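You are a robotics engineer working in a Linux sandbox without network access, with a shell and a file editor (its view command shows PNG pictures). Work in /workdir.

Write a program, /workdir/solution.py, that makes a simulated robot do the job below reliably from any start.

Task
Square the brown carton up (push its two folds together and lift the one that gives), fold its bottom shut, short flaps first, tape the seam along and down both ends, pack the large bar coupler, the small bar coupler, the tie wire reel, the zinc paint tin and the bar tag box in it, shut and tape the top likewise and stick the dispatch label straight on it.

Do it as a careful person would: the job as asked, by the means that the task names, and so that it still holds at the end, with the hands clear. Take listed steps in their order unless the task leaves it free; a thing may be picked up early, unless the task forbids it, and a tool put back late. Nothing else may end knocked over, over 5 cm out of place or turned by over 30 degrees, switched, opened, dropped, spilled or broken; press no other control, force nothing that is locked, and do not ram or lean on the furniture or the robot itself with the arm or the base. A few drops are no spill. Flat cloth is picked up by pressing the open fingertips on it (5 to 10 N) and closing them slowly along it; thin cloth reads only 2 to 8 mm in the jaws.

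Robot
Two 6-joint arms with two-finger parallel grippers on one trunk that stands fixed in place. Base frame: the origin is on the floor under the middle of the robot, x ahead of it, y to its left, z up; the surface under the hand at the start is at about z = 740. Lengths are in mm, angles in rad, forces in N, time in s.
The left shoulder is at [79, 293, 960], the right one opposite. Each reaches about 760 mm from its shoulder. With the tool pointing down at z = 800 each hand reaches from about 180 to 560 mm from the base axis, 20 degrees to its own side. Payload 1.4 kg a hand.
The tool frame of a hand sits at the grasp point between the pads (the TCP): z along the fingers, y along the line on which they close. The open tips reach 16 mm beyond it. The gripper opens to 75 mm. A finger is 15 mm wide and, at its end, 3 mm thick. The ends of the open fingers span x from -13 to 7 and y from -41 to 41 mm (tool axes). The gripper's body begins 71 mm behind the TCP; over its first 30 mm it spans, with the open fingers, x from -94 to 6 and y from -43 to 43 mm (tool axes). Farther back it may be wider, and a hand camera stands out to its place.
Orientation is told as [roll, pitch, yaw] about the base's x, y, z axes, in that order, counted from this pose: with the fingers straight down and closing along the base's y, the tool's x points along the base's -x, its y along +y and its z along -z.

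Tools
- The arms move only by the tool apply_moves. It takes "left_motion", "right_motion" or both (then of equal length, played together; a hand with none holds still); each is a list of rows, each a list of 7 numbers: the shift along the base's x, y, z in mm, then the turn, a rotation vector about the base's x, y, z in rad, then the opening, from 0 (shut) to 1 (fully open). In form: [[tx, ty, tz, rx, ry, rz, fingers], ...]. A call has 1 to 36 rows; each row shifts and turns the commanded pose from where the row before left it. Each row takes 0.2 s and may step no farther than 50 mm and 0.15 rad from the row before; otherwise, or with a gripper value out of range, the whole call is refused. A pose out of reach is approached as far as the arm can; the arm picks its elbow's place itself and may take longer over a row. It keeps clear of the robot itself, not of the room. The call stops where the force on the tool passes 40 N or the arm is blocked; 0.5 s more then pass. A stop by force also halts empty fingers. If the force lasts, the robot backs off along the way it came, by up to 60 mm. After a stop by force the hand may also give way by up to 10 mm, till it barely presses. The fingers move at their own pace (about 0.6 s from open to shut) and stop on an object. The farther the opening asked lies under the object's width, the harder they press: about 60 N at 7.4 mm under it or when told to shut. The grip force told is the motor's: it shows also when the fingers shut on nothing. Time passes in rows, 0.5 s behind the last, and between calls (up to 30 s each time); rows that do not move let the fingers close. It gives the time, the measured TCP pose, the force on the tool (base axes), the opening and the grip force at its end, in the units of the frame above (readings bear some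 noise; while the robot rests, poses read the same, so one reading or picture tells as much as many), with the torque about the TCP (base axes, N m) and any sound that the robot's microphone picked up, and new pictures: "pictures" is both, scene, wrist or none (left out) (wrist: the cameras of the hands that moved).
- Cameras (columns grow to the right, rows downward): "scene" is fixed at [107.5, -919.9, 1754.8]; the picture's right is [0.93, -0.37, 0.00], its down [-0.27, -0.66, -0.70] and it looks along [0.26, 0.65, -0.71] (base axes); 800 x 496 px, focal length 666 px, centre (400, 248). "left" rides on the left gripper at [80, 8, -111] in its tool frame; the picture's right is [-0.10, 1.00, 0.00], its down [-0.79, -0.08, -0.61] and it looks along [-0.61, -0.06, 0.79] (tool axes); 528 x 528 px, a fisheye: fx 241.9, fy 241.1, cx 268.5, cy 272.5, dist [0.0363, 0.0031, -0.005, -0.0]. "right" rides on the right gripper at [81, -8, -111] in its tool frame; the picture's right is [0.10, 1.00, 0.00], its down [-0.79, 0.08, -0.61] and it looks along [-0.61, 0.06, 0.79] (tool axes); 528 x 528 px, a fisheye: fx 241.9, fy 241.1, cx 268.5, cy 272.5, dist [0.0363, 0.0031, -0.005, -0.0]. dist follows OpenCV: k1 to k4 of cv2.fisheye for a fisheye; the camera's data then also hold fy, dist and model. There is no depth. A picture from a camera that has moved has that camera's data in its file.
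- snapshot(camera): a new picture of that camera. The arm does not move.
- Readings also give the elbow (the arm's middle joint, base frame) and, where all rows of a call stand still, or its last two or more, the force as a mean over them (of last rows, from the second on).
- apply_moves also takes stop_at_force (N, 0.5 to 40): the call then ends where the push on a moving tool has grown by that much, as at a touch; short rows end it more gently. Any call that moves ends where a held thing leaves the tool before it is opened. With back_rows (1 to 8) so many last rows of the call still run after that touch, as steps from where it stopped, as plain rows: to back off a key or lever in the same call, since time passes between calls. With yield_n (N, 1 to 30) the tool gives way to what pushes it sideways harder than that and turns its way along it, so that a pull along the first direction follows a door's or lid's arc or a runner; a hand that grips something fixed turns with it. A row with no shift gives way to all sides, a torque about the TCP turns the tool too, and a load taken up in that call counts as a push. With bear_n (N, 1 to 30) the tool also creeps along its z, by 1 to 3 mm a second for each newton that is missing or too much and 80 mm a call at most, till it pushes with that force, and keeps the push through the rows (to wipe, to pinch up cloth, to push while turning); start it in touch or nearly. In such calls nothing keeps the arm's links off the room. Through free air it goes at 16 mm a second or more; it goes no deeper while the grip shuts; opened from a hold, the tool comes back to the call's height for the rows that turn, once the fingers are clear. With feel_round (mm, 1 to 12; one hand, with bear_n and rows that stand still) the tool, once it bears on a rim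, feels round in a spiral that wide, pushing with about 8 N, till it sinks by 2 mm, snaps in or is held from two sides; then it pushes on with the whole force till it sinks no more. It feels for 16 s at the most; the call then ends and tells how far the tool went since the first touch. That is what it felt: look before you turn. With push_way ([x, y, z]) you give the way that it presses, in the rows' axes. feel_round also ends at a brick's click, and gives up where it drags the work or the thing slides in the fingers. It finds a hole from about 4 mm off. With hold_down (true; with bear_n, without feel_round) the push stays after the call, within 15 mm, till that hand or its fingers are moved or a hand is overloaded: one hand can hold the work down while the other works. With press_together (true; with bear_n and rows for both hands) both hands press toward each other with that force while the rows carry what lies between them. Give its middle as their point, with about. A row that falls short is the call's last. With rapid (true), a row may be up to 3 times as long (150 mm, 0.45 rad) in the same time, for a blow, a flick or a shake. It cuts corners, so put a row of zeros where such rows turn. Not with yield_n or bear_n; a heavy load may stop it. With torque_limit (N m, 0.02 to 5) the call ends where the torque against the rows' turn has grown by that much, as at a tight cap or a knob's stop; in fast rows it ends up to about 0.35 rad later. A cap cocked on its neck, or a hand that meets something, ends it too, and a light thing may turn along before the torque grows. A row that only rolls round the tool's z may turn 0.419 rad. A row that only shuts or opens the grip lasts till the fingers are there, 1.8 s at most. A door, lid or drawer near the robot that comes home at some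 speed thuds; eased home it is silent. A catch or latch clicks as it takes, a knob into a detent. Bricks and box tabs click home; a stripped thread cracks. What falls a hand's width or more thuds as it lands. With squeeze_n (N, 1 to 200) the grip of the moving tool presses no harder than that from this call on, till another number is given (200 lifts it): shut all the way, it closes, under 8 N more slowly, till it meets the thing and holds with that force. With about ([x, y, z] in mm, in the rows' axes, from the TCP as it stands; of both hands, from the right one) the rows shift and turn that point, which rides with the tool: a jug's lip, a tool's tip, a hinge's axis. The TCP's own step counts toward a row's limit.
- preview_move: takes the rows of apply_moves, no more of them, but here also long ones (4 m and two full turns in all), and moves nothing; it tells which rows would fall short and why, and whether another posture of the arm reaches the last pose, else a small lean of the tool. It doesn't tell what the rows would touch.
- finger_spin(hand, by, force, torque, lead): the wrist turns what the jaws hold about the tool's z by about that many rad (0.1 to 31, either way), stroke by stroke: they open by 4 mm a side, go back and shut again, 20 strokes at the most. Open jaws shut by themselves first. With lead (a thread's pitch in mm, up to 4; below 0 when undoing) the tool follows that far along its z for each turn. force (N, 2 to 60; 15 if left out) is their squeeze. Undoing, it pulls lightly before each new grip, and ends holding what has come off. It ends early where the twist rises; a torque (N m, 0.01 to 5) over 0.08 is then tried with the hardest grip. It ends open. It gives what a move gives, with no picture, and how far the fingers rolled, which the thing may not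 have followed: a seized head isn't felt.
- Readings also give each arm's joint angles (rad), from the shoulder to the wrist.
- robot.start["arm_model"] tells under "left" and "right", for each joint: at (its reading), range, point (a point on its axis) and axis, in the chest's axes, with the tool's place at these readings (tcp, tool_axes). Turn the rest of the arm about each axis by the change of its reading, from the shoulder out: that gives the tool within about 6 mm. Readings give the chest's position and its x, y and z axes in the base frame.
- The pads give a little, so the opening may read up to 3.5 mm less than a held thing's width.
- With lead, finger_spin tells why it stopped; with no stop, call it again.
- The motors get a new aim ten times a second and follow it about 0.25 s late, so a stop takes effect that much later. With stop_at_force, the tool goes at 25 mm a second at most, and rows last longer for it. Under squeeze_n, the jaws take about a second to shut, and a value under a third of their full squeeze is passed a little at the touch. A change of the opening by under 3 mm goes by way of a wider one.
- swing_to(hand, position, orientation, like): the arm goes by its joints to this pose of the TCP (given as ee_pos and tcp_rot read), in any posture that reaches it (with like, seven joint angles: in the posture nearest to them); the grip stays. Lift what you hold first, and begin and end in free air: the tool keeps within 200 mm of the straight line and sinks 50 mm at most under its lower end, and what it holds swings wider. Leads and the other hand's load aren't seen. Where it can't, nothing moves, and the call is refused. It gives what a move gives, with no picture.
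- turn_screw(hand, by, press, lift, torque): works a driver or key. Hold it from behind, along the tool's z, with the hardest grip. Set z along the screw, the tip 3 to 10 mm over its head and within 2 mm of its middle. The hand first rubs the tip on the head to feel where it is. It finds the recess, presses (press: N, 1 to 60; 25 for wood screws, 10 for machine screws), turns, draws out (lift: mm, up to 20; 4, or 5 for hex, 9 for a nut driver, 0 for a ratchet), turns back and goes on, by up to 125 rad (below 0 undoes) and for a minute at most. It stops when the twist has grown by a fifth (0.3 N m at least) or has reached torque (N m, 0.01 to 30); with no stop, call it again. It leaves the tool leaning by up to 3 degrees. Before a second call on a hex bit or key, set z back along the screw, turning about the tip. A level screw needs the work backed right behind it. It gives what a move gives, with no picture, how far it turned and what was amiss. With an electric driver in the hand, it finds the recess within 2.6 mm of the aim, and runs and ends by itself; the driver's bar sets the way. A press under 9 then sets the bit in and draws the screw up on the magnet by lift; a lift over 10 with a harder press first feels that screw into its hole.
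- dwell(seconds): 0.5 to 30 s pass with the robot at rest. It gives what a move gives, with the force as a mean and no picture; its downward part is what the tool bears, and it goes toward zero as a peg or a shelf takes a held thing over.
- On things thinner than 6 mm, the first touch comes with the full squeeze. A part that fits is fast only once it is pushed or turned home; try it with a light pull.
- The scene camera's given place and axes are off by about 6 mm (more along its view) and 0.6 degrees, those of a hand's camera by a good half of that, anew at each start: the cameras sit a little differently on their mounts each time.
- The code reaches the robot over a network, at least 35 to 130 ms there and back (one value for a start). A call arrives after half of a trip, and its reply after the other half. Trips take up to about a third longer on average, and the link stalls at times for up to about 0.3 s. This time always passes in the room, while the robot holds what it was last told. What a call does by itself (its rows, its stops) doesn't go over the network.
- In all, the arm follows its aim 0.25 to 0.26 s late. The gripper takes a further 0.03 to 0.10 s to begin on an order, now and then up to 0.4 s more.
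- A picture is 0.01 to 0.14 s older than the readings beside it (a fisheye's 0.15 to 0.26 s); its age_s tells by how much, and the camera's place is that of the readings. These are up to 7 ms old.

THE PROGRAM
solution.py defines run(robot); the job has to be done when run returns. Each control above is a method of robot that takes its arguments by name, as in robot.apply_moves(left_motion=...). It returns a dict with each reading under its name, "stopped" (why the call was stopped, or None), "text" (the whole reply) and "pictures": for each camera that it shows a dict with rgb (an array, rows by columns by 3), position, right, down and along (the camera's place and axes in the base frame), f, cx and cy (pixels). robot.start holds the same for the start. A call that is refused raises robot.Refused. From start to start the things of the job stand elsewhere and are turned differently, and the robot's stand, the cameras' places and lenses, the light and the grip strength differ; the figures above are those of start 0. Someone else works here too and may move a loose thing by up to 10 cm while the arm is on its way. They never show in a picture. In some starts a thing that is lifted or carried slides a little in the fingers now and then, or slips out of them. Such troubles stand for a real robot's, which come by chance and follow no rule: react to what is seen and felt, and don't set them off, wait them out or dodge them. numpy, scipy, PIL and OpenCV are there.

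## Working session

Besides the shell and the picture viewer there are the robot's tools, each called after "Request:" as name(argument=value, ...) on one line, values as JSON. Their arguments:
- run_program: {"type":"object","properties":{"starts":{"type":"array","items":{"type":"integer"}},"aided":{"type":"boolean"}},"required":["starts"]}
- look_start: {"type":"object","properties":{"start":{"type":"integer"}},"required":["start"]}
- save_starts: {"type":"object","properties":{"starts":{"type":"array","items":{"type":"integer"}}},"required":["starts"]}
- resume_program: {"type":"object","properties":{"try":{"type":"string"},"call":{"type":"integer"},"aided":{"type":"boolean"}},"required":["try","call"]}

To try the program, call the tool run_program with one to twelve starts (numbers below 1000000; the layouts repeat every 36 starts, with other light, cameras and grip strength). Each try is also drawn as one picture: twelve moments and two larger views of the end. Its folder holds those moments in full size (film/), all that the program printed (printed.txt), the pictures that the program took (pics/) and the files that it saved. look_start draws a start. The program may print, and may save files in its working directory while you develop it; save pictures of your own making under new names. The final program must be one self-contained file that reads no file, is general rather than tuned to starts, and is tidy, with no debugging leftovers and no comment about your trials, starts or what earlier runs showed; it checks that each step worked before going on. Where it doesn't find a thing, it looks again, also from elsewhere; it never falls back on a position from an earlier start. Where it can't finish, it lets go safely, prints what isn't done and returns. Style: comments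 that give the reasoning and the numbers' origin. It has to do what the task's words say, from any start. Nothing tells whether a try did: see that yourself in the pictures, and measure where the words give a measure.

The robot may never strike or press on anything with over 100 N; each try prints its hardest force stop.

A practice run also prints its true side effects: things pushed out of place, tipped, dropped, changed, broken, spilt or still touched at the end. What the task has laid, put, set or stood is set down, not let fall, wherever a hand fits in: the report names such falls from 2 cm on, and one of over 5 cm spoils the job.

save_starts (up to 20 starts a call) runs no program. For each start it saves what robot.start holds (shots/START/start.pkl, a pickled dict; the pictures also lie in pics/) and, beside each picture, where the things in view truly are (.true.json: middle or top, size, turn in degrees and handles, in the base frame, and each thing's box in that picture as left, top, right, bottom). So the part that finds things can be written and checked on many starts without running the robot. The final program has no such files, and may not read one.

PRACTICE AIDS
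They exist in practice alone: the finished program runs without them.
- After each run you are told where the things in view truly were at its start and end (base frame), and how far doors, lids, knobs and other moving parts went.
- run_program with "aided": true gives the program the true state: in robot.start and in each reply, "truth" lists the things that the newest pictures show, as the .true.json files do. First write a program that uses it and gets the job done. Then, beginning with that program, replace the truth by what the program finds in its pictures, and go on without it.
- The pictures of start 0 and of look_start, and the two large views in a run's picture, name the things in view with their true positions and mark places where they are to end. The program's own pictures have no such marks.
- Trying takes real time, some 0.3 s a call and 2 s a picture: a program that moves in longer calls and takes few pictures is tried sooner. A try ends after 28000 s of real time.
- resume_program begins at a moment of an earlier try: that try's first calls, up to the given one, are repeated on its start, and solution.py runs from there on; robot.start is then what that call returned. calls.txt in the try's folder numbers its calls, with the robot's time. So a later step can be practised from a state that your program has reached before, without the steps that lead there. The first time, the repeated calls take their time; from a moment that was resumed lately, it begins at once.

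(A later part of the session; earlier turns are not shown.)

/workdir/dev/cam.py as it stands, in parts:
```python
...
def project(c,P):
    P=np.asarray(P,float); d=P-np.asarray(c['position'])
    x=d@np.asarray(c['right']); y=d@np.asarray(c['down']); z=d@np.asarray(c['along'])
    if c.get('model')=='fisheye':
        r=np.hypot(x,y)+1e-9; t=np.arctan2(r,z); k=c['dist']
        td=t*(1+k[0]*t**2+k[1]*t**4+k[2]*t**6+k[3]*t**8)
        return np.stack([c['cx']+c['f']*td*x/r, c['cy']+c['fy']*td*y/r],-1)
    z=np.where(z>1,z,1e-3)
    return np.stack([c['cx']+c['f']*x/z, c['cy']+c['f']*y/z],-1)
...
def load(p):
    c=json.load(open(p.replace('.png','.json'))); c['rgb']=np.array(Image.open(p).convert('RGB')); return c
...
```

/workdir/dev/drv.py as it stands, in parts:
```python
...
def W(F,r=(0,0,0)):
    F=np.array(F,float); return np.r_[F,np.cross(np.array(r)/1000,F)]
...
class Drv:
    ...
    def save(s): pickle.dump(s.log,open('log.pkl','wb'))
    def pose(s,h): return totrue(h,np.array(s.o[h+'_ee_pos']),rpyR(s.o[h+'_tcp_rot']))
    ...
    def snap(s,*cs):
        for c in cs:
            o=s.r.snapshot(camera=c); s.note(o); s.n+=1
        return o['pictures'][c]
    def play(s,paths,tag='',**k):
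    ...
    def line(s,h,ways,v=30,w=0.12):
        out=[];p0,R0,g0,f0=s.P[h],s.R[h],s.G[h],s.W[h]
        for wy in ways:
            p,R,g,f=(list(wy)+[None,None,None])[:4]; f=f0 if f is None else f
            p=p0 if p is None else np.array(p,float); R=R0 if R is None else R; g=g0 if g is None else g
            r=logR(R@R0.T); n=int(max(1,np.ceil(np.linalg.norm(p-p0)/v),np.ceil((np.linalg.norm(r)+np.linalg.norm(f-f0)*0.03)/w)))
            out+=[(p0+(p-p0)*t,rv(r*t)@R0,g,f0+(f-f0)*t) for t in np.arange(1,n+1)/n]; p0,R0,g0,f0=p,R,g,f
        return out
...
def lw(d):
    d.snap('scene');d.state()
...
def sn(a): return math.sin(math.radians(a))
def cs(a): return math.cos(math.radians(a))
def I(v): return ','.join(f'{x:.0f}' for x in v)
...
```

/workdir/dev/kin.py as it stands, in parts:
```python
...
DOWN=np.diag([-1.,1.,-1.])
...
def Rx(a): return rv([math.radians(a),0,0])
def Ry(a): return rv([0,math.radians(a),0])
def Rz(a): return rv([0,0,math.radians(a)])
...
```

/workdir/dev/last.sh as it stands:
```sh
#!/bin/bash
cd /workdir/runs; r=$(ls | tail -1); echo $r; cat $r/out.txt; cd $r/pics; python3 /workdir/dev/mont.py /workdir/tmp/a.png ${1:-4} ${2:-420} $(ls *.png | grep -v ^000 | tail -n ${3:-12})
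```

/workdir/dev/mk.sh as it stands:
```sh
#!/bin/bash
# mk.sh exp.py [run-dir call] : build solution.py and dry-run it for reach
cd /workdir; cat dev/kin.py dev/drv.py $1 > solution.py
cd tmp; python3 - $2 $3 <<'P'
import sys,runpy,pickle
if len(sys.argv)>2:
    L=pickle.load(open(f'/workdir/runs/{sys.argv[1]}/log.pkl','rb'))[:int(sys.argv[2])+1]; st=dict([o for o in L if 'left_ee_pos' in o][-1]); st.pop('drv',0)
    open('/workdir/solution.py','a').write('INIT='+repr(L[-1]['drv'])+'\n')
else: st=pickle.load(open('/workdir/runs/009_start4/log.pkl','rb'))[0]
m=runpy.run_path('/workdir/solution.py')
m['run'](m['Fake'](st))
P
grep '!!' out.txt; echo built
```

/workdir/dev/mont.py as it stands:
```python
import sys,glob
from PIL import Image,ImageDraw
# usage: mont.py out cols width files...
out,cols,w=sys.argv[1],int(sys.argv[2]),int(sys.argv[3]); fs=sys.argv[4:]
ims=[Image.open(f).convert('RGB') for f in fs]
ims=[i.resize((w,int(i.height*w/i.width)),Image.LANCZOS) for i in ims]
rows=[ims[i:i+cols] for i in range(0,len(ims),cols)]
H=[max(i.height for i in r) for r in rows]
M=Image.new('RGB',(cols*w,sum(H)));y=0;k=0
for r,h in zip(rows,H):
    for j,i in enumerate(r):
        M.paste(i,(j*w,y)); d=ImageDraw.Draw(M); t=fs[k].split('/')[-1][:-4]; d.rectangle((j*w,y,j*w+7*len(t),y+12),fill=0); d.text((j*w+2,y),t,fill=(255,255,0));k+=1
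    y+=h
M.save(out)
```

```bash
cd /workdir; bash dev/last.sh 6 290 18
```

```text
042_start4
   frame [ 455. -164.  927.] 8.0
99  r tip 468,-395,986 e 0,-0,-1 0,-0,0 F 0,-1,1
99  l tip 351,-30,990 e 3,1,1 0,-0,0 F 0,1,1 gap 44.7
100  l tip 358,-82,988 e 2,3,-1 0,-0,0 F -0,-0,0 gap 2.7
      T [0.0, -0.02, -0.06]
      carton [368.0, -173.0, 876.0] -82.0 90 bbf=-1 fbf=-0 lbf=104 rbf=104 btf=2? ftf=1 ltf=0 rtf=-0? bw=92.3? lw=87.7 rw=87.7
102  l tip 388,-78,978 e 1,3,-3 1,-1,0 F -1,0,6 gap 2.7
      T [-0.06, -0.26, -0.01]
      carton [368.0, -174.0, 876.0] -82.0 90 bbf=-1 fbf=28 lbf=96 rbf=96 btf=2? ftf=1 ltf=0 rtf=-0? bw=91.9 lw=88.1 rw=88.1
104  l tip 410,-76,952 e 1,2,-6 1,3,1 F 1,1,2 gap 2.7
      T [-0.44, -0.25, -0.03]
      carton [367.0, -175.0, 876.0] -81.0 90 bbf=-1 fbf=62 lbf=96 rbf=96 btf=2? ftf=2? ltf=0 rtf=-0? bw=92.3 lw=87.7 rw=87.7
106  l tip 415,-75,941 e 1,2,-7 1,4,1 F 1,0,4 gap 2.7
      T [-0.46, -0.21, 0.12]
      carton [367.0, -175.0, 876.0] -81.0 90 bbf=-1 fbf=73 lbf=96 rbf=96 btf=2? ftf=2? ltf=0 rtf=-0? bw=92.2 lw=87.8 rw=87.8
108  l tip 416,-76,930 e -1,1,-7 1,4,1 F -0,1,3 gap 2.7
      T [-0.56, -0.23, -0.11]
      carton [366.0, -176.0, 876.0] -81.0 90 bbf=-1 fbf=83 lbf=96 rbf=96 btf=2? ftf=2? ltf=0 rtf=-0? bw=92.3 lw=87.7 rw=87.7
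110  l tip 394,-25,969 e 2,-1,-1 0,0,-0 F 1,-1,-1 gap 26.7
      T [0.03, -0.02, -0.01]
      carton [367.0, -176.0, 876.0] -81.0 90 bbf=-1 fbf=41 lbf=96 rbf=96 btf=2? ftf=2? ltf=0 rtf=-0 bw=92.0 lw=88.0 rw=88.0
   frame [ 453.5 -165.5  927. ] 8.7
112  l tip 527,-60,992 e 1,1,3 -0,-0,0 F -1,1,1 gap 2.7
      T [-0.04, 0.01, -0.08]
      carton [367.0, -176.0, 876.0] -81.0 90 bbf=0 fbf=41 lbf=96 rbf=96 btf=2? ftf=2? ltf=0 rtf=-0? bw=92.3 lw=87.7 rw=87.7
114  l tip 495,-65,982 e 0,1,1 -0,1,-0 F -2,2,8 gap 2.7
      T [0.2, 0.32, 0.08]
      carton [368.0, -176.0, 876.0] -81.0 90 bbf=29 fbf=41 lbf=96 rbf=96 btf=2? ftf=2? ltf=0 rtf=-0? bw=92.2 lw=87.8 rw=87.8
116  l tip 471,-69,957 e -1,1,-1 1,0,-0 F 1,-1,4 gap 2.7
      T [-0.27, 0.11, 0.04]
      carton [370.0, -176.0, 876.0] -81.0 90 bbf=60 fbf=41 lbf=96 rbf=96 btf=2? ftf=-0 ltf=0 rtf=-0 bw=92.2 lw=87.8 rw=87.8
118  l tip 466,-70,945 e -2,-0,-3 1,-0,-1 F 1,-1,3 gap 2.7
      T [-0.28, 0.06, -0.04]
      carton [370.0, -176.0, 876.0] -81.0 90 bbf=70 fbf=41 lbf=96 rbf=96 btf=2? ftf=-0 ltf=0 rtf=-0 bw=92.2 lw=87.8 rw=87.8
120  l tip 464,-71,934 e -1,-0,-4 1,0,-1 F -0,1,4 gap 2.7
      T [-0.35, 0.03, -0.16]
      carton [371.0, -176.0, 876.0] -81.0 90 bbf=80 fbf=41 lbf=96 rbf=96 btf=2? ftf=-0 ltf=0 rtf=-0? bw=92.0 lw=88.0 rw=88.0
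122  l tip 476,-14,968 e 2,-1,-3 0,1,0 F 0,-0,0 gap 26.7
      T [0.04, 0.03, 0.01]
      carton [372.0, -178.0, 876.0] -81.0 90 bbf=40 fbf=41 lbf=96 rbf=96 btf=2? ftf=-0? ltf=0 rtf=-0? bw=92.3 lw=87.7 rw=87.7
   frame [ 459.  -167.5  927. ] 9.0
124  l tip 450,-94,986 e 3,-0,4 -0,-0,-0 F 1,-2,0
      T [0.03, 0.0, 0.02]
      carton [372.0, -178.0, 876.0] -81.0 90 bbf=42 fbf=43 lbf=96 rbf=96 btf=2? ftf=-0? ltf=0 rtf=-0? bw=92.3 lw=87.7 rw=87.7
126  l tip 452,-94,933 e 5,-0,4 -1,-1,0 F 0,-0,9 gap 38.1
      T [-0.05, -0.03, -0.01]
      carton [372.0, -178.0, 876.0] -81.0 90 bbf=85 fbf=86 lbf=96 rbf=96 btf=2? ftf=0 ltf=0 rtf=-0? bw=92.3 lw=87.7 rw=87.7
129  r tip 411,-414,991 e 1,-3,1 -0,0,-0 F 1,-2,0
130  r tip 464,-597,847 e 1,-2,3 -0,-0,0 F 2,-3,-0 gap 52.2
131  r tip 463,-597,751 e 0,-2,7 -0,-0,0 F -0,0,0 gap 52.2
132  r tip 463,-598,750 e -0,-3,6 -0,-0,-0 F -1,0,1 gap 21.9
133 t 172.8 F [0.8, -0.1, 8.2] [-0.6, 0.0, 1.2]
134  r tip 453,-592,813 e -10,3,-21 1,4,0 F -2,1,-5 gap 21.9
136  r tip 512,-556,980 e -4,3,-49 9,7,-0 F 0,-0,-5 gap 21.9
      carton [372.0, -178.0, 876.0] -81.0 90 bbf=87 fbf=88 lbf=96 rbf=96 btf=2 ftf=0? ltf=0 rtf=-0? bw=92.3 lw=87.7 rw=87.7?
```

View /workdir/tmp/a.png

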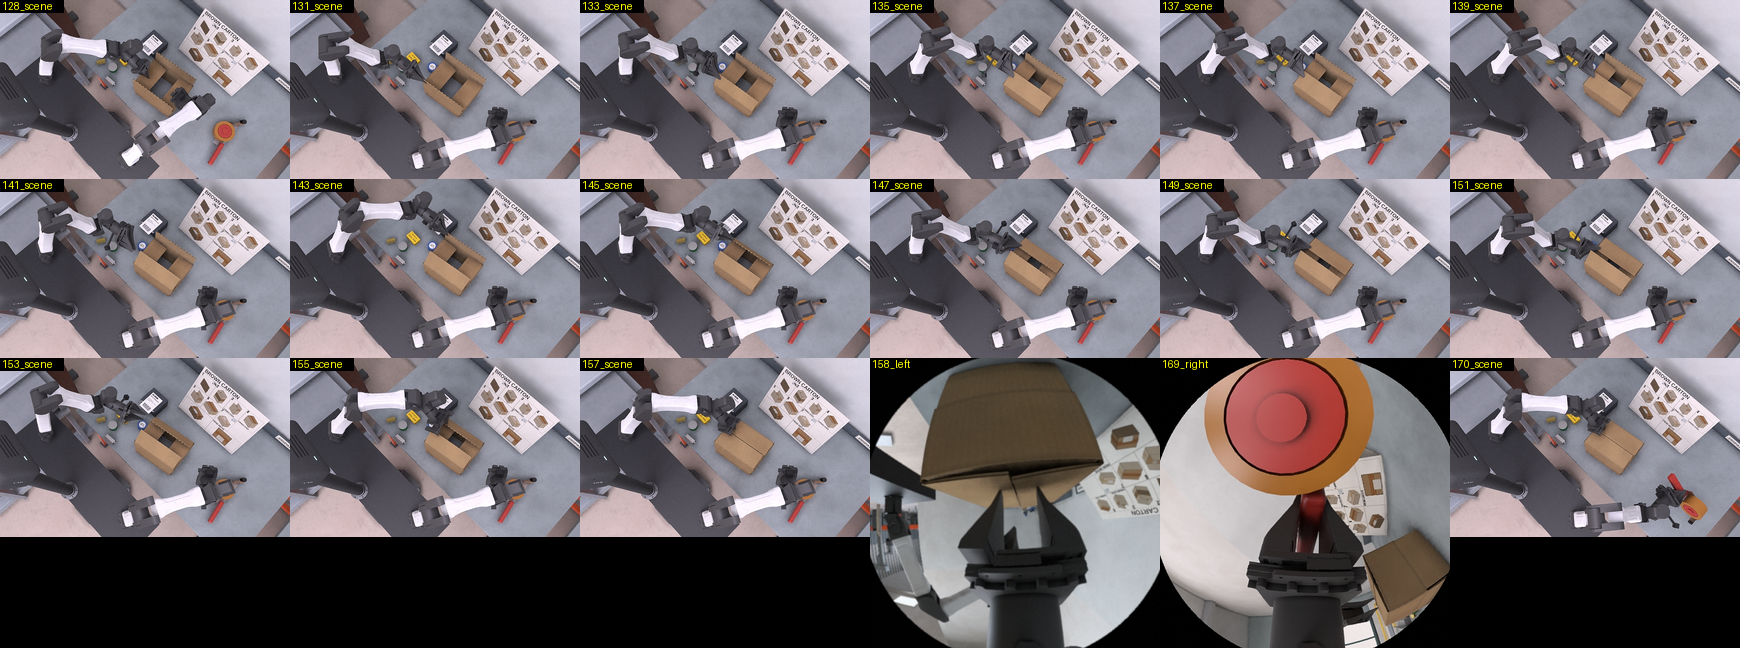

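```bash
cd /workdir
cat > dev/gun.py <<'E'
N=Ry(-90)@DOWN
ROL=np.array([185,34,-7.]); COM=np.array([62,-15,0.])
C0=np.array([459,-167.5,929]);Y=Rz(9)
def gp(y,z,psi,fy=0,fz=0,x=0):
    R=Y@Rx(psi-90)@N
    return (C0+Y@[x,y,z]-R@ROL,R,0,W([0,0,4.0],R@COM)+W(Y@[0,fy,fz],R@ROL))
def G(d,*w,v=8,pic=True):
    d.play({'right':d.line('right',list(w),v)})
    p,R=d.pose('right'); print('     roller',I(Y.T@(p+R@ROL-C0)),'T',d.o['right_ft_torque'],'lF',I(d.o['left_wrist_force']))
    if pic: lw(d); print('     ',[(t['name'],t['centre'],t.get('size')) for t in d.log[-1].get('truth',[]) if 'tape' in t['name'] and 'gun' not in t['name']])
E
cat dev/gun.py - > dev/p21.py <<'E'
def exp(d):
    G(d,gp(-190,-45,20),gp(-145,-45,20),v=20)
    G(d,gp(-136,-45,20),gp(-135,-45,20,5),gp(-135,-45,20,5),gp(-135,-45,20,5))
    G(d,gp(-135,-8,20,5),v=5)
    G(d,*[gp(-123-12*cs(a),12*sn(a),20+a*.25,5*cs(a),-5*sn(a)) for a in(0,15,30,45,60,75,90)],gp(-110,12,45,0,-6))
    G(d,gp(-40,12,45,0,-7),v=6);d.snap('left','right')
    G(d,gp(-40,12,45),gp(-40,45,45),v=6);d.snap('left','right')
E
bash dev/mk.sh dev/p21.py 042_start4 138 2>&1 | tail -12
```

```text
built
```

Request:
resume_program(try="042_start4", call=138, aided=true)

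```text
start 4: the program ran to its end; ended at 209 s after 17 calls; force stops 0; side effects: wk carton back bottom is still touched; picture: runs/043_start4/film.png
truly, at the start (base frame, mm): brown carton middle [460.0, -145.0, 742.0], turned -90.0 degrees; large bar coupler middle [297.0, 89.0, 756.0], turned -177.0 degrees; brown carton inside top [415.0, -145.0, 828.0], turned -90.0 degrees; small bar coupler middle [340.0, 220.0, 753.0], turned -120.0 degrees; tie wire reel middle [488.0, 22.0, 755.0], turned 95.0 degrees; zinc paint tin middle [362.0, 138.0, 760.0], turned 86.0 degrees; bar tag box middle [444.0, 137.0, 755.0], turned 88.0 degrees; dispatch label middle [605.0, 70.0, 815.0], turned -90.0 degrees; brown carton left bottom flap middle [370.0, -110.0, 749.0], turned to 0.0 degrees (shut 90.0, open 0.0); brown carton front bottom flap middle [366.0, -145.0, 742.0], turned to 0.0 degrees (shut 90.0, open 0.0); brown carton left wall middle [460.0, -110.0, 749.0], turned to 2.0 degrees (shut 90.0, open 0.0); label feeder middle [631.0, 70.0, 777.0], turned -90.0 degrees; brown carton back bottom flap middle [366.0, -315.0, 752.0], turned to 0.0 degrees (shut 90.0, open 0.0); brown carton left top flap middle [550.0, -110.0, 749.0], turned to 0.0 degrees (shut 90.0, open 0.0); brown carton back wall middle [460.0, -315.0, 752.0], turned to 178.0 degrees (shut 90.0, open 0.0); brown carton front top flap middle [554.0, -145.0, 742.0], turned to 0.0 degrees (shut 90.0, open 0.0)
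truly, at the end (base frame, mm): brown carton middle [366.0, -180.0, 876.0], turned -80.0 degrees; large bar coupler middle [297.0, 89.0, 756.0], turned -177.0 degrees; brown carton inside top [451.0, -165.0, 921.0], turned -80.0 degrees; small bar coupler middle [340.0, 220.0, 753.0], turned -120.0 degrees; zinc paint tin middle [362.0, 138.0, 760.0], turned 86.0 degrees; bar tag box middle [444.0, 137.0, 755.0], turned 88.0 degrees; dispatch label middle [605.0, 70.0, 815.0], turned -90.0 degrees; brown carton left bottom flap middle [436.0, -91.0, 918.0], turned to 96.3 degrees (shut 90.0, open 0.0); brown carton back bottom flap middle [500.0, -163.0, 948.0], turned to 61.3 degrees (shut 90.0, open 0.0); brown carton left wall middle [430.0, -48.0, 876.0], turned to 87.7 degrees (shut 90.0, open 0.0); brown carton front bottom flap middle [399.0, -174.0, 954.0], turned to 51.9 degrees (shut 90.0, open 0.0); brown carton back wall middle [538.0, -156.0, 876.0], turned to 92.3 degrees (shut 90.0, open 0.0); brown carton right bottom flap middle [467.0, -245.0, 919.0], turned to 96.1 degrees (shut 90.0, open 0.0); brown carton left top flap middle [430.0, -48.0, 787.0], turned to 0.0 degrees (shut 90.0, open 0.0); brown carton back top flap middle [537.0, -156.0, 783.0], turned to 0.3 degrees (shut 90.0, open 0.0); brown carton right wall middle [473.0, -288.0, 876.0], turned to 87.7 degrees (shut 90.0, open 0.0)
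truly, parts that move: brown carton left bottom flap turns from 90 (shut) to 0 (open) degrees: 0 at the start, 0 to 105.1 on the way, 96.3 at the end; brown carton front bottom flap turns from 90 (shut) to 0 (open) degrees: 0 at the start, -1.4 to 88.1 on the way, 51.9 at the end; brown carton left wall turns from 90 (shut) to 0 (open) degrees: 2 at the start, 2 to 88.1 on the way, 87.7 at the end; brown carton back bottom flap turns from 90 (shut) to 0 (open) degrees: 0 at the start, -1.4 to 87 on the way, 61.3 at the end; brown carton left top flap turns from 90 (shut) to 0 (open) degrees: 0 at the start, 0 to 0 on the way, 0 at the end; brown carton back wall turns from 90 (shut) to 0 (open) degrees: 178 at the start, 91.9 to 178 on the way, 92.3 at the end; brown carton front top flap turns from 90 (shut) to 0 (open) degrees: 0 at the start, 0 to 2 on the way, 1.4 at the end; brown carton right bottom flap turns from 90 (shut) to 0 (open) degrees: 105.4 at the start, 96.1 to 105.4 on the way, 96.1 at the end
```

```bash
cd /workdir; bash dev/last.sh 4 440 8
```

```text
043_start4
   ** stopped in row 8 (right hand): the held thing left the tool; the commanded pose is now the measured one {}
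139  r tip 509,-451,1028 e 30,-304,48 -1,-2,-6 F -1,-0,1
     roller -32,-451,7 T [-0.04, 0.02, -0.01] lF 0,0,2
      carton [372.0, -178.0, 876.0] -81.0 90 bbf=69 fbf=76 lbf=96 rbf=96 btf=2? ftf=0? ltf=0 rtf=-0? bw=92.3 lw=87.7 rw=87.7
      []
142  r tip 478,-127,1006 e 1,8,25 4,-5,2 F -0,-3,-2
     roller 18,-122,-29 T [-0.02, -0.02, 0.08] lF 0,3,3
      carton [372.0, -178.0, 876.0] -81.0 90 bbf=67 fbf=78 lbf=96 rbf=96 btf=2? ftf=0? ltf=0 rtf=-0? bw=92.3 lw=87.7 rw=87.7
      []
144  r tip 475,-125,1014 e -2,11,-3 1,-0,3 F -2,-3,-4
     roller 8,-123,-13 T [-0.05, -0.16, 0.16] lF 2,4,4
      carton [370.0, -178.0, 876.0] -81.0 90 bbf=65 fbf=52 lbf=96 rbf=96 btf=2? ftf=0? ltf=0 rtf=-0? bw=92.3 lw=87.7 rw=87.7
      []
146  r tip 482,-167,1077 e -0,-1,-19 1,3,0 F -1,-1,0
     roller -8,-106,-9 T [-0.01, -0.05, -0.03] lF 1,1,2
      carton [366.0, -180.0, 876.0] -80.0 90 bbf=61 fbf=52 lbf=96 rbf=96 btf=2? ftf=0? ltf=0 rtf=-0? bw=92.3 lw=87.7 rw=87.7
      []
148  r tip 471,-109,1080 e -0,-11,-16 1,2,-2 F 0,-2,-1
     roller -12,-46,-7 T [-0.01, 0.01, 0.07] lF 0,1,2
      carton [366.0, -180.0, 876.0] -80.0 90 bbf=61 fbf=52 lbf=96 rbf=96 btf=2? ftf=1 ltf=0 rtf=-0? bw=92.3 lw=87.7 rw=87.7
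      []
152  r tip 472,-100,1158 e 0,-3,27 2,-4,-0 F -0,1,1
     roller 12,-39,69 T [0.0, -0.03, -0.01] lF 2,0,2
      carton [366.0, -180.0, 876.0] -80.0 90 bbf=61 fbf=52 lbf=96 rbf=96 btf=0 ftf=1? ltf=0 rtf=-0? bw=92.3 lw=87.7 rw=87.7
      []
```

View /workdir/tmp/a.png

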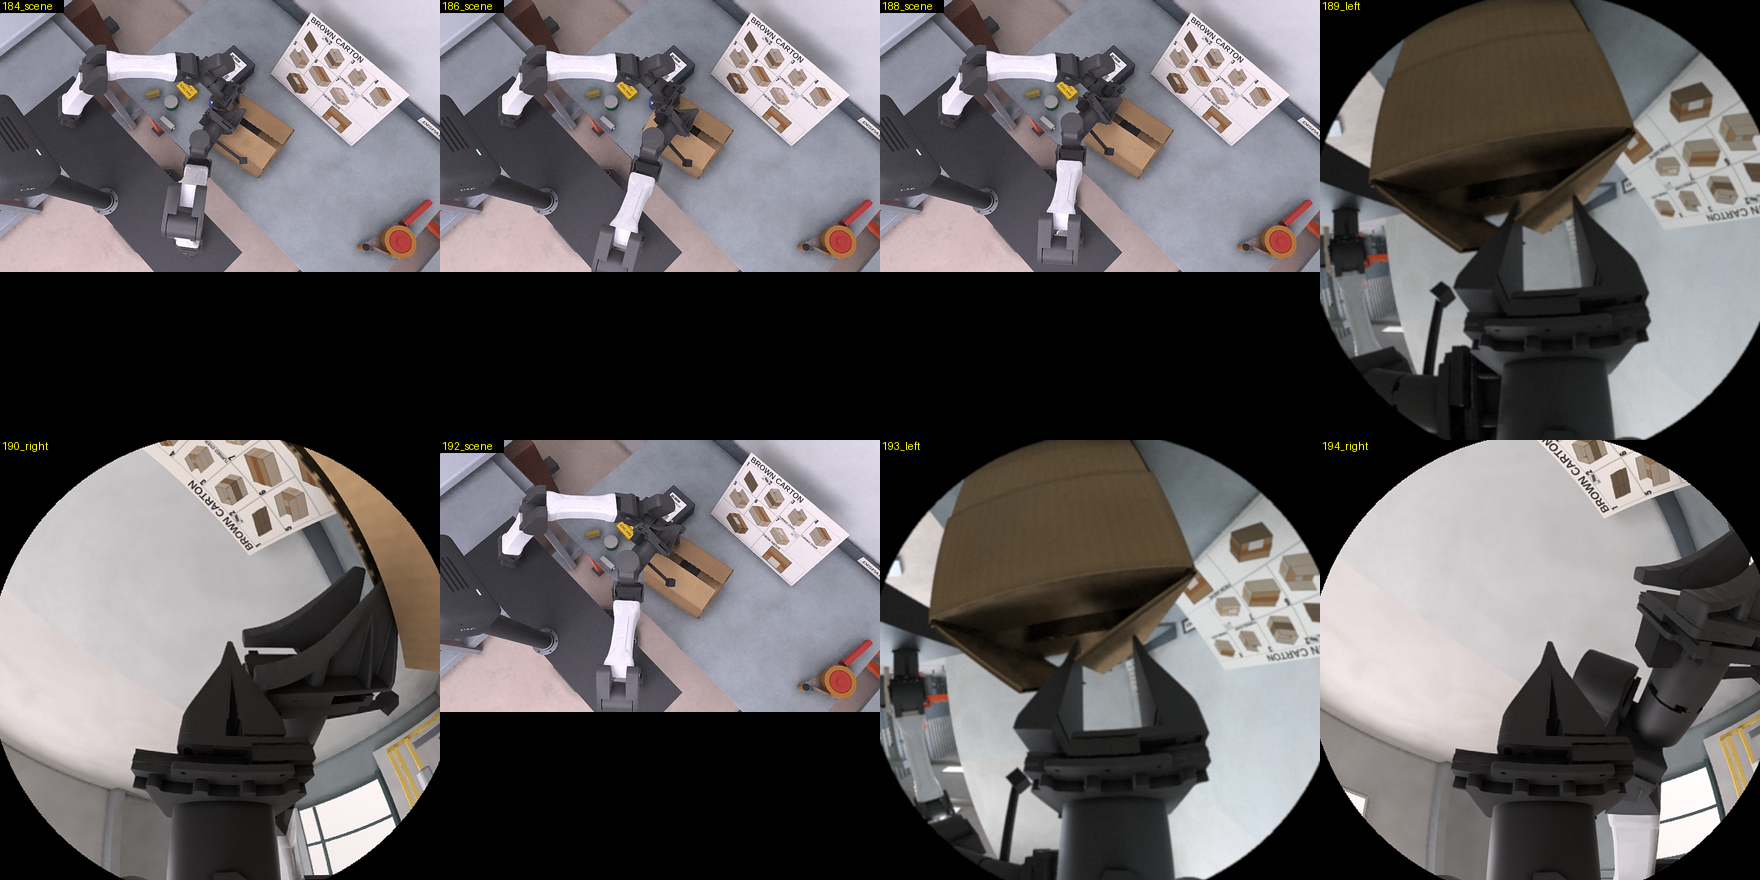

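```bash
cd /workdir
sed -i "s/^    d.play({'right':d.line('right',list(w),v)})/    o=d.play({'right':d.line('right',list(w),v)});need(d,lambda:not o['stopped'])/" dev/gun.py
cat dev/gun.py - > dev/p21.py <<'E'
def exp(d):
    G(d,gp(-300,-20,70),gp(-190,-45,108),gp(-145,-45,108),v=25)
    G(d,gp(-136,-45,108),gp(-135,-45,108,5),gp(-135,-45,108,5),gp(-135,-45,108,5))
    G(d,gp(-135,-8,108,5),v=5)
    G(d,*[gp(-123-12*cs(a),12*sn(a),108-a*.2,5*cs(a),-5*sn(a)) for a in(0,15,30,45,60,75,90)],gp(-110,12,90,0,-6))
    G(d,gp(-50,12,90,0,-7),v=6);d.snap('left','right')
    G(d,gp(-50,12,90),gp(-50,45,90),v=6);d.snap('left','right')
E
bash dev/mk.sh dev/p21.py 042_start4 138 2>&1 | tail -12
```

```text
built
```

Request:
resume_program(try="042_start4", call=138, aided=true)

```text
start 4: the program ran to its end; ended at 203 s after 16 calls; force stops 0; side effects: wk carton back bottom is still touched; wk carton front bottom is still touched; wk gun is still touched; picture: runs/044_start4/film.png
truly, at the start (base frame, mm): brown carton middle [460.0, -145.0, 742.0], turned -90.0 degrees; large bar coupler middle [297.0, 89.0, 756.0], turned -177.0 degrees; brown carton inside top [415.0, -145.0, 828.0], turned -90.0 degrees; small bar coupler middle [340.0, 220.0, 753.0], turned -120.0 degrees; tie wire reel middle [488.0, 22.0, 755.0], turned 95.0 degrees; zinc paint tin middle [362.0, 138.0, 760.0], turned 86.0 degrees; bar tag box middle [444.0, 137.0, 755.0], turned 88.0 degrees; dispatch label middle [605.0, 70.0, 815.0], turned -90.0 degrees; brown carton left bottom flap middle [370.0, -110.0, 749.0], turned to 0.0 degrees (shut 90.0, open 0.0); brown carton front bottom flap middle [366.0, -145.0, 742.0], turned to 0.0 degrees (shut 90.0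, open 0.0); brown carton left wall middle [460.0, -110.0, 749.0], turned to 2.0 degrees (shut 90.0, open 0.0); label feeder middle [631.0, 70.0, 777.0], turned -90.0 degrees; brown carton back bottom flap middle [366.0, -315.0, 752.0], turned to 0.0 degrees (shut 90.0, open 0.0); brown carton left top flap middle [550.0, -110.0, 749.0], turned to 0.0 degrees (shut 90.0, open 0.0); brown carton back wall middle [460.0, -315.0, 752.0], turned to 178.0 degrees (shut 90.0, open 0.0); brown carton front top flap middle [554.0, -145.0, 742.0], turned to 0.0 degrees (shut 90.0, open 0.0)
truly, at the end (base frame, mm): brown carton middle [363.0, -165.0, 876.0], turned -86.0 degrees; large bar coupler middle [297.0, 89.0, 756.0], turned -177.0 degrees; brown carton inside top [449.0, -158.0, 921.0], turned -86.0 degrees; small bar coupler middle [340.0, 220.0, 753.0], turned -120.0 degrees; tie wire reel middle [488.0, 22.0, 755.0], turned 95.0 degrees; zinc paint tin middle [362.0, 138.0, 760.0], turned 86.0 degrees; bar tag box middle [444.0, 137.0, 755.0], turned 88.0 degrees; dispatch label middle [605.0, 70.0, 815.0], turned -90.0 degrees; brown carton left bottom flap middle [442.0, -81.0, 918.0], turned to 96.3 degrees (shut 90.0, open 0.0); red tape gun middle [476.0, -270.0, 1111.0], turned -143.0 degrees; brown carton left wall middle [440.0, -38.0, 876.0], turned to 88.9 degrees (shut 90.0, open 0.0); brown carton front bottom flap middle [406.0, -161.0, 927.0], turned to 90.5 degrees (shut 90.0, open 0.0); brown carton back bottom flap middle [493.0, -158.0, 927.0], turned to 90.5 degrees (shut 90.0, open 0.0); brown carton back wall middle [536.0, -154.0, 876.0], turned to 91.1 degrees (shut 90.0, open 0.0); brown carton left top flap middle [440.0, -38.0, 786.0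], turned to 0.0 degrees (shut 90.0, open 0.0); brown carton front top flap middle [363.0, -165.0, 783.0], turned to -0.0 degrees (shut 90.0, open 0.0)
truly, parts that move: brown carton left bottom flap turns from 90 (shut) to 0 (open) degrees: 0 at the start, 0 to 96.3 on the way, 96.3 at the end; brown carton front bottom flap turns from 90 (shut) to 0 (open) degrees: 0 at the start, 0 to 90.5 on the way, 90.5 at the end; brown carton left wall turns from 90 (shut) to 0 (open) degrees: 2 at the start, 2 to 88.9 on the way, 88.9 at the end; brown carton back bottom flap turns from 90 (shut) to 0 (open) degrees: 0 at the start, 0 to 90.5 on the way, 90.5 at the end; brown carton left top flap turns from 90 (shut) to 0 (open) degrees: 0 at the start, 0 to 0 on the way, 0 at the end; brown carton back wall turns from 90 (shut) to 0 (open) degrees: 178 at the start, 91.1 to 178 on the way, 91.1 at the end; brown carton front top flap turns from 90 (shut) to 0 (open) degrees: 0 at the start, 0 to 0 on the way, -0 at the end; brown carton right bottom flap turns from 90 (shut) to 0 (open) degrees: 96.2 at the start, 96 to 96.2 on the way, 96 at the end
```

```bash
cd /workdir; bash dev/last.sh 4 440 8
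```

```text
044_start4
139  r tip 519,-395,1047 e 0,1,-3 0,-0,0 F 1,-2,-4 gap 21.9
     roller 0,-144,-48 T [0.0, 0.03, 0.04] lF -0,-0,7
      carton [372.0, -178.0, 876.0] -81.0 90 bbf=87 fbf=88 lbf=96 rbf=96 btf=2? ftf=0? ltf=0 rtf=-0? bw=92.3 lw=87.7 rw=87.7
      []
   ** None {'heard': 'rip'}
141  r tip 516,-383,1048 e -1,3,-3 1,0,1 F 1,-4,-4 gap 21.9
     roller -3,-129,-46 T [-0.66, -0.12, -0.02] lF -1,1,8
      carton [371.0, -177.0, 877.0] -81.0 90 bbf=89 fbf=90 lbf=96 rbf=96 btf=2? ftf=0? ltf=0 rtf=-0? bw=92.0 lw=88.0 rw=88.0
      []
   ** None {'heard': 'rip'}
143  r tip 516,-383,1078 e -1,3,-9 2,2,0 F 0,-4,-6 gap 21.9
     roller -5,-127,-14 T [-0.7, -0.13, -0.02] lF -1,1,10
      carton [371.0, -175.0, 878.0] -81.0 90 bbf=90 fbf=90 lbf=96 rbf=96 btf=1 ftf=0? ltf=0 rtf=-0? bw=92.0 lw=88.0 rw=88.0?
      []
145  r tip 500,-322,1076 e -4,-15,-48 -2,9,-2 F 2,-3,-3 gap 21.9
     roller -34,-126,-34 T [-0.29, -0.11, 0.03] lF -0,-0,6
      carton [367.0, -172.0, 877.0] -83.0 90 bbf=90 fbf=90 lbf=96 rbf=96 btf=2 ftf=0? ltf=0 rtf=-0? bw=91.5 lw=88.5 rw=88.0?
      []
147  r tip 491,-289,1067 e -4,-40,-57 -11,10,-7 F 0,-8,-4 gap 21.9
     roller -45,-116,-44 T [-1.13, -0.17, 0.43] lF -0,2,10
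      carton [362.0, -166.0, 876.0] -85.0 90 bbf=90 fbf=90 lbf=96 rbf=96 btf=2? ftf=0? ltf=0 rtf=-0? bw=91.2 lw=88.8 rw=88.8
      []
   ** None {'heard': 'rip'}
151  r tip 496,-249,1155 e 2,-2,-5 -0,0,-0 F 0,0,-4 gap 21.9
     roller 1,-53,39 T [0.07, 0.01, 0.0] lF -0,1,8
      carton [363.0, -165.0, 876.0] -86.0 90 bbf=90 fbf=90 lbf=96 rbf=96 btf=2? ftf=0? ltf=0 rtf=-0? bw=91.1 lw=88.9 rw=88.8?
      []
```

View /workdir/tmp/a.png

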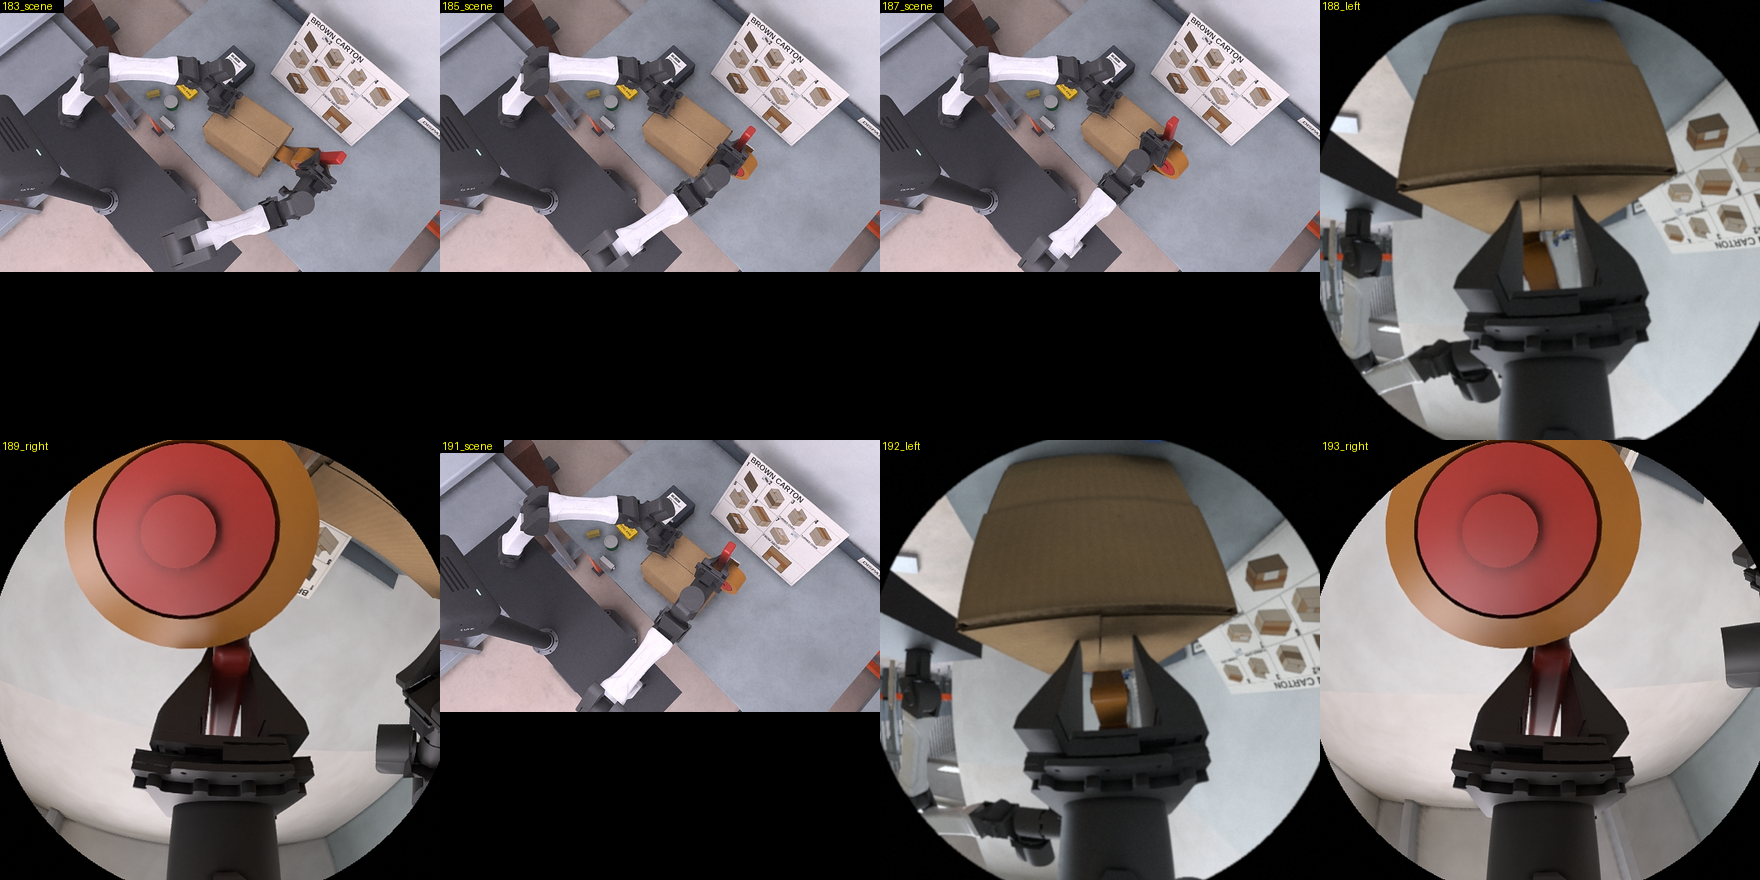

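View /workdir/runs/044_start4/film.png

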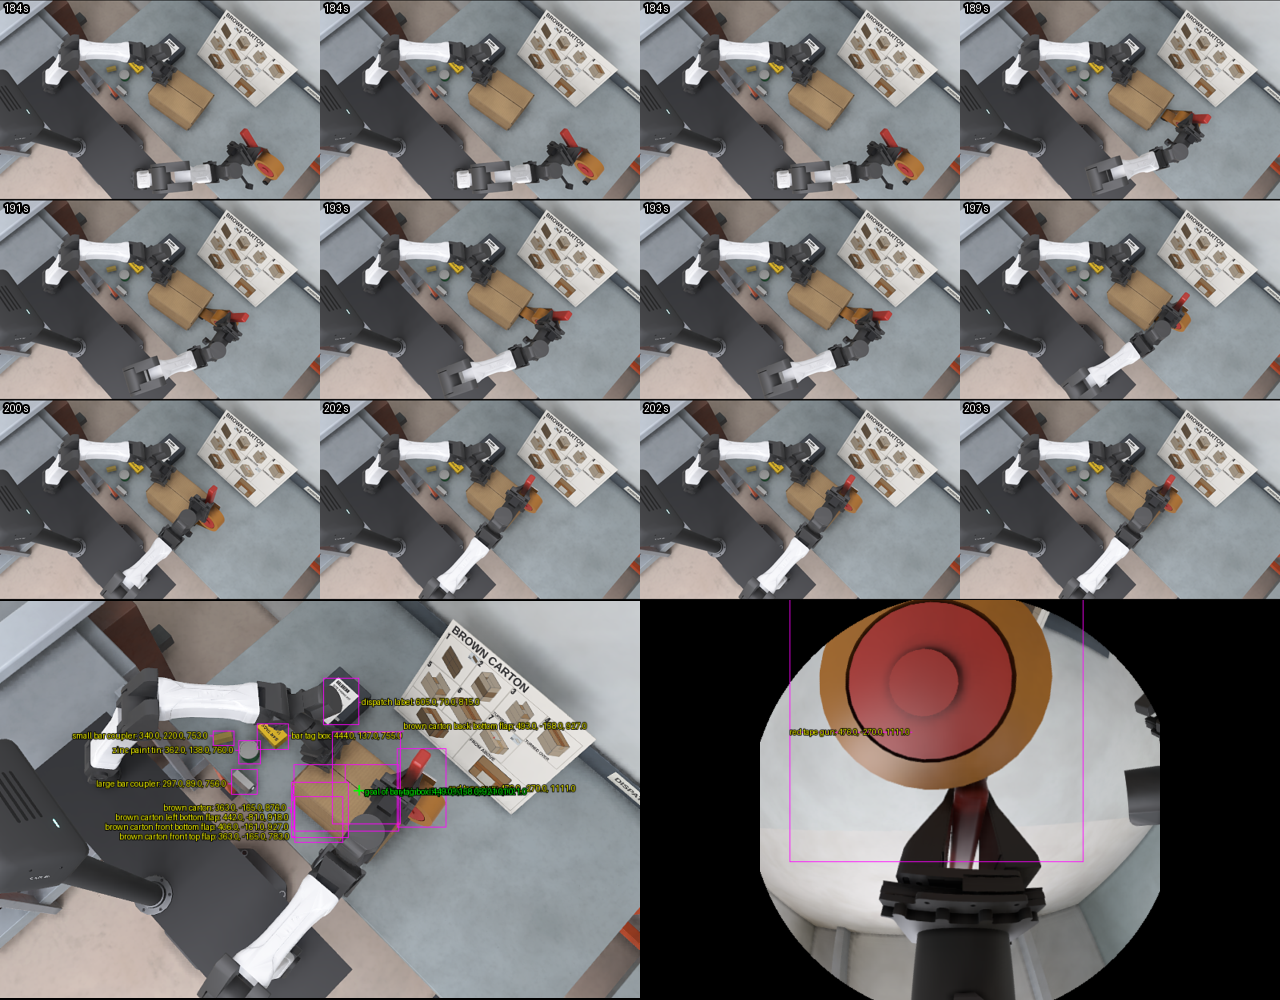

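```bash
cd /workdir; python3 - <<'P'
import pickle
L=pickle.load(open('runs/044_start4/log.pkl','rb'))
print(L[141]['text'][:300]); print([l for l in L[141]['text'].split('\n') if 'rip' in l])
P
python3 dev/crop.py 3 3 440 200 640 380 runs/044_start4/pics/183_scene.png runs/044_start4/pics/187_scene.png runs/044_start4/pics/191_scene.png; cat dev/crop.py
```

```text
time_s: 190.5
left_ee_pos: [447.5, -81.7, 948.1]
left_tcp_rot: [0.056, -0.794, -1.45]
left_wrist_force: [-0.8, 0.9, 7.6]
left_mean force: [-0.19, 0.83, 7.71]
left_ft_torque: [-0.07, -0.03, 0.01]
left_finger_gap: 38.1
left_finger_force: 0.1
left_joint angles: [0.679, 0.627, 0.0, 1.264, 0.586, 1.096, 
['heard: rip']
import sys
from PIL import Image,ImageDraw
# crop.py cols scale x0 y0 x1 y1 files
cols=int(sys.argv[1]);sc=float(sys.argv[2]);b=list(map(int,sys.argv[3:7]));fs=sys.argv[7:]
w,h=int((b[2]-b[0])*sc),int((b[3]-b[1])*sc)
M=Image.new('RGB',(w*cols,h*((len(fs)+cols-1)//cols)))
for i,f in enumerate(fs):
    im=Image.open(f).convert('RGB').crop(b).resize((w,h),Image.BICUBIC); ImageDraw.Draw(im).text((3,3),f[-28:],fill='yellow'); M.paste(im,(i%cols*w,i//cols*h))
M.save('/workdir/tmp/a.png')
```

```bash
cd /workdir; python3 - <<'P'
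import glob,json,sys
sys.path.insert(0,'dev')
from cam import *
best=[]
for f in glob.glob('runs/0[01]*_start4/pics/*_right.png'):
    c=json.load(open(f.replace('.png','.json')))
    P=np.array([630,-550,770.]);d=P-c['position'];a=d@c['along']/np.linalg.norm(d)
    if a>.6: best.append((round(np.linalg.norm(d)),f,np.round(c['position']),project(c,P).round()))
best.sort(key=lambda a:a[0])
for b in best[:14]: print(b)
P
```

```text
(135, 'runs/004_start4/pics/017_right.png', array([ 556., -461.,  840.]), array([264., 148.]))
(148, 'runs/004_start4/pics/019_right.png', array([ 503., -602.,  825.]), array([396., 175.]))
(211, 'runs/004_start4/pics/015_right.png', array([ 529., -407.,  888.]), array([311., 223.]))
(217, 'runs/004_start4/pics/024_right.png', array([ 455., -529.,  896.]), array([432., 119.]))
(285, 'runs/011_start4/pics/017_right.png', array([ 353., -526.,  834.]), array([182., 417.]))
(296, 'runs/004_start4/pics/022_right.png', array([ 407., -678.,  917.]), array([267., 320.]))
(297, 'runs/005_start4/pics/007_right.png', array([ 375., -455.,  888.]), array([141., 418.]))
(308, 'runs/014_start4/pics/006_right.png', array([ 324., -534.,  799.]), array([217., 408.]))
(309, 'runs/005_start4/pics/012_right.png', array([ 373., -422.,  885.]), array([114., 420.]))
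(309, 'runs/010_start4/pics/014_right.png', array([ 340., -482.,  852.]), array([177., 351.]))
(313, 'runs/003_start4/pics/003_right.png', array([ 405., -556.,  988.]), array([262., 255.]))
(313, 'runs/014_start4/pics/015_right.png', array([ 323., -511.,  821.]), array([193., 415.]))
(315, 'runs/003_start4/pics/002_right.png', array([ 404., -556.,  989.]), array([262., 257.]))
(318, 'runs/009_start4/pics/015_right.png', array([ 316., -516.,  811.]), array([202., 369.]))
```

```bash
cd /workdir; python3 - <<'P'
import sys
sys.path.insert(0,'dev')
from cam import *
out=[]
for f in('017','015','019','024'):
    c=load(f'runs/004_start4/pics/{f}_right.png')
    P=np.array([625,-570,770.]);z=P-c['position'];D=np.linalg.norm(z);z/=D;x=np.cross(z,[0,0,1]);x/=np.linalg.norm(x);y=np.cross(z,x)
    u,v=np.meshgrid(np.linspace(-85,85,420),np.linspace(-85,85,420))
    uv=project(c,P+u[...,None]*x+v[...,None]*y).astype(np.float32)
    out.append(cv2.remap(c['rgb'],uv[...,0],uv[...,1],cv2.INTER_CUBIC))
Image.fromarray(np.hstack(out)).save('tmp/a.png')
P
```

```text
(no output)
```

View /workdir/tmp/a.png

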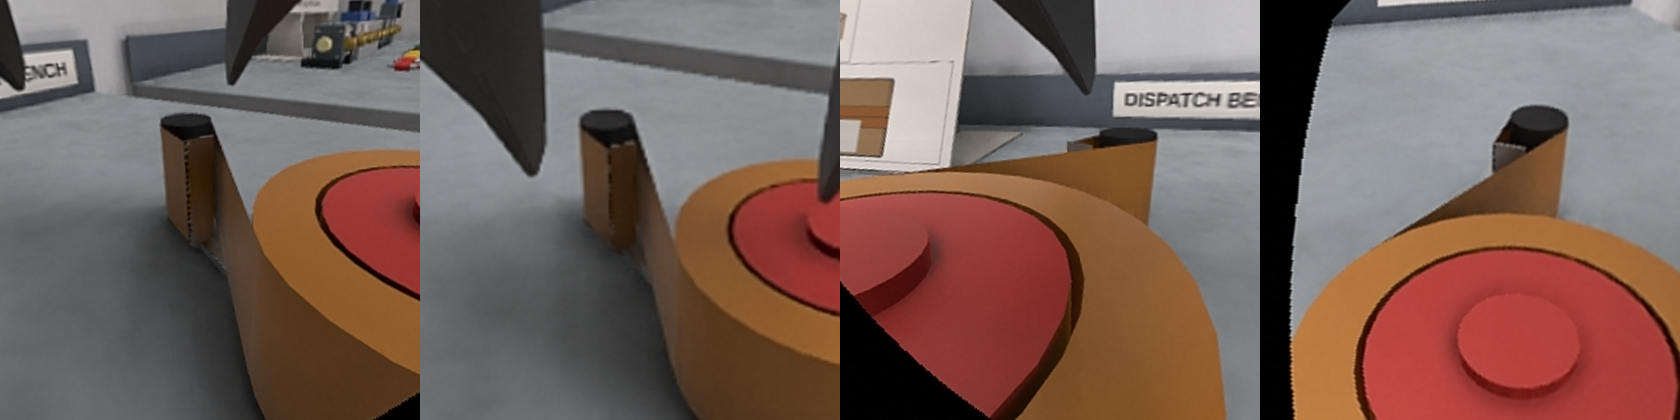

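```bash
cd /workdir; cat dev/gun.py - > dev/p22.py <<'E'
def exp(d):
    G(d,gp(-30,70,60),v=10);d.snap('right')
    G(d,gp(-120,100,50),v=10);d.snap('right')
    G(d,gp(-230,60,70),v=10);d.snap('right')
    G(d,gp(-300,-20,70),v=10);d.snap('right')
E
bash dev/mk.sh dev/p22.py 044_start4 154 2>&1 | tail -12
```

```text
built
```

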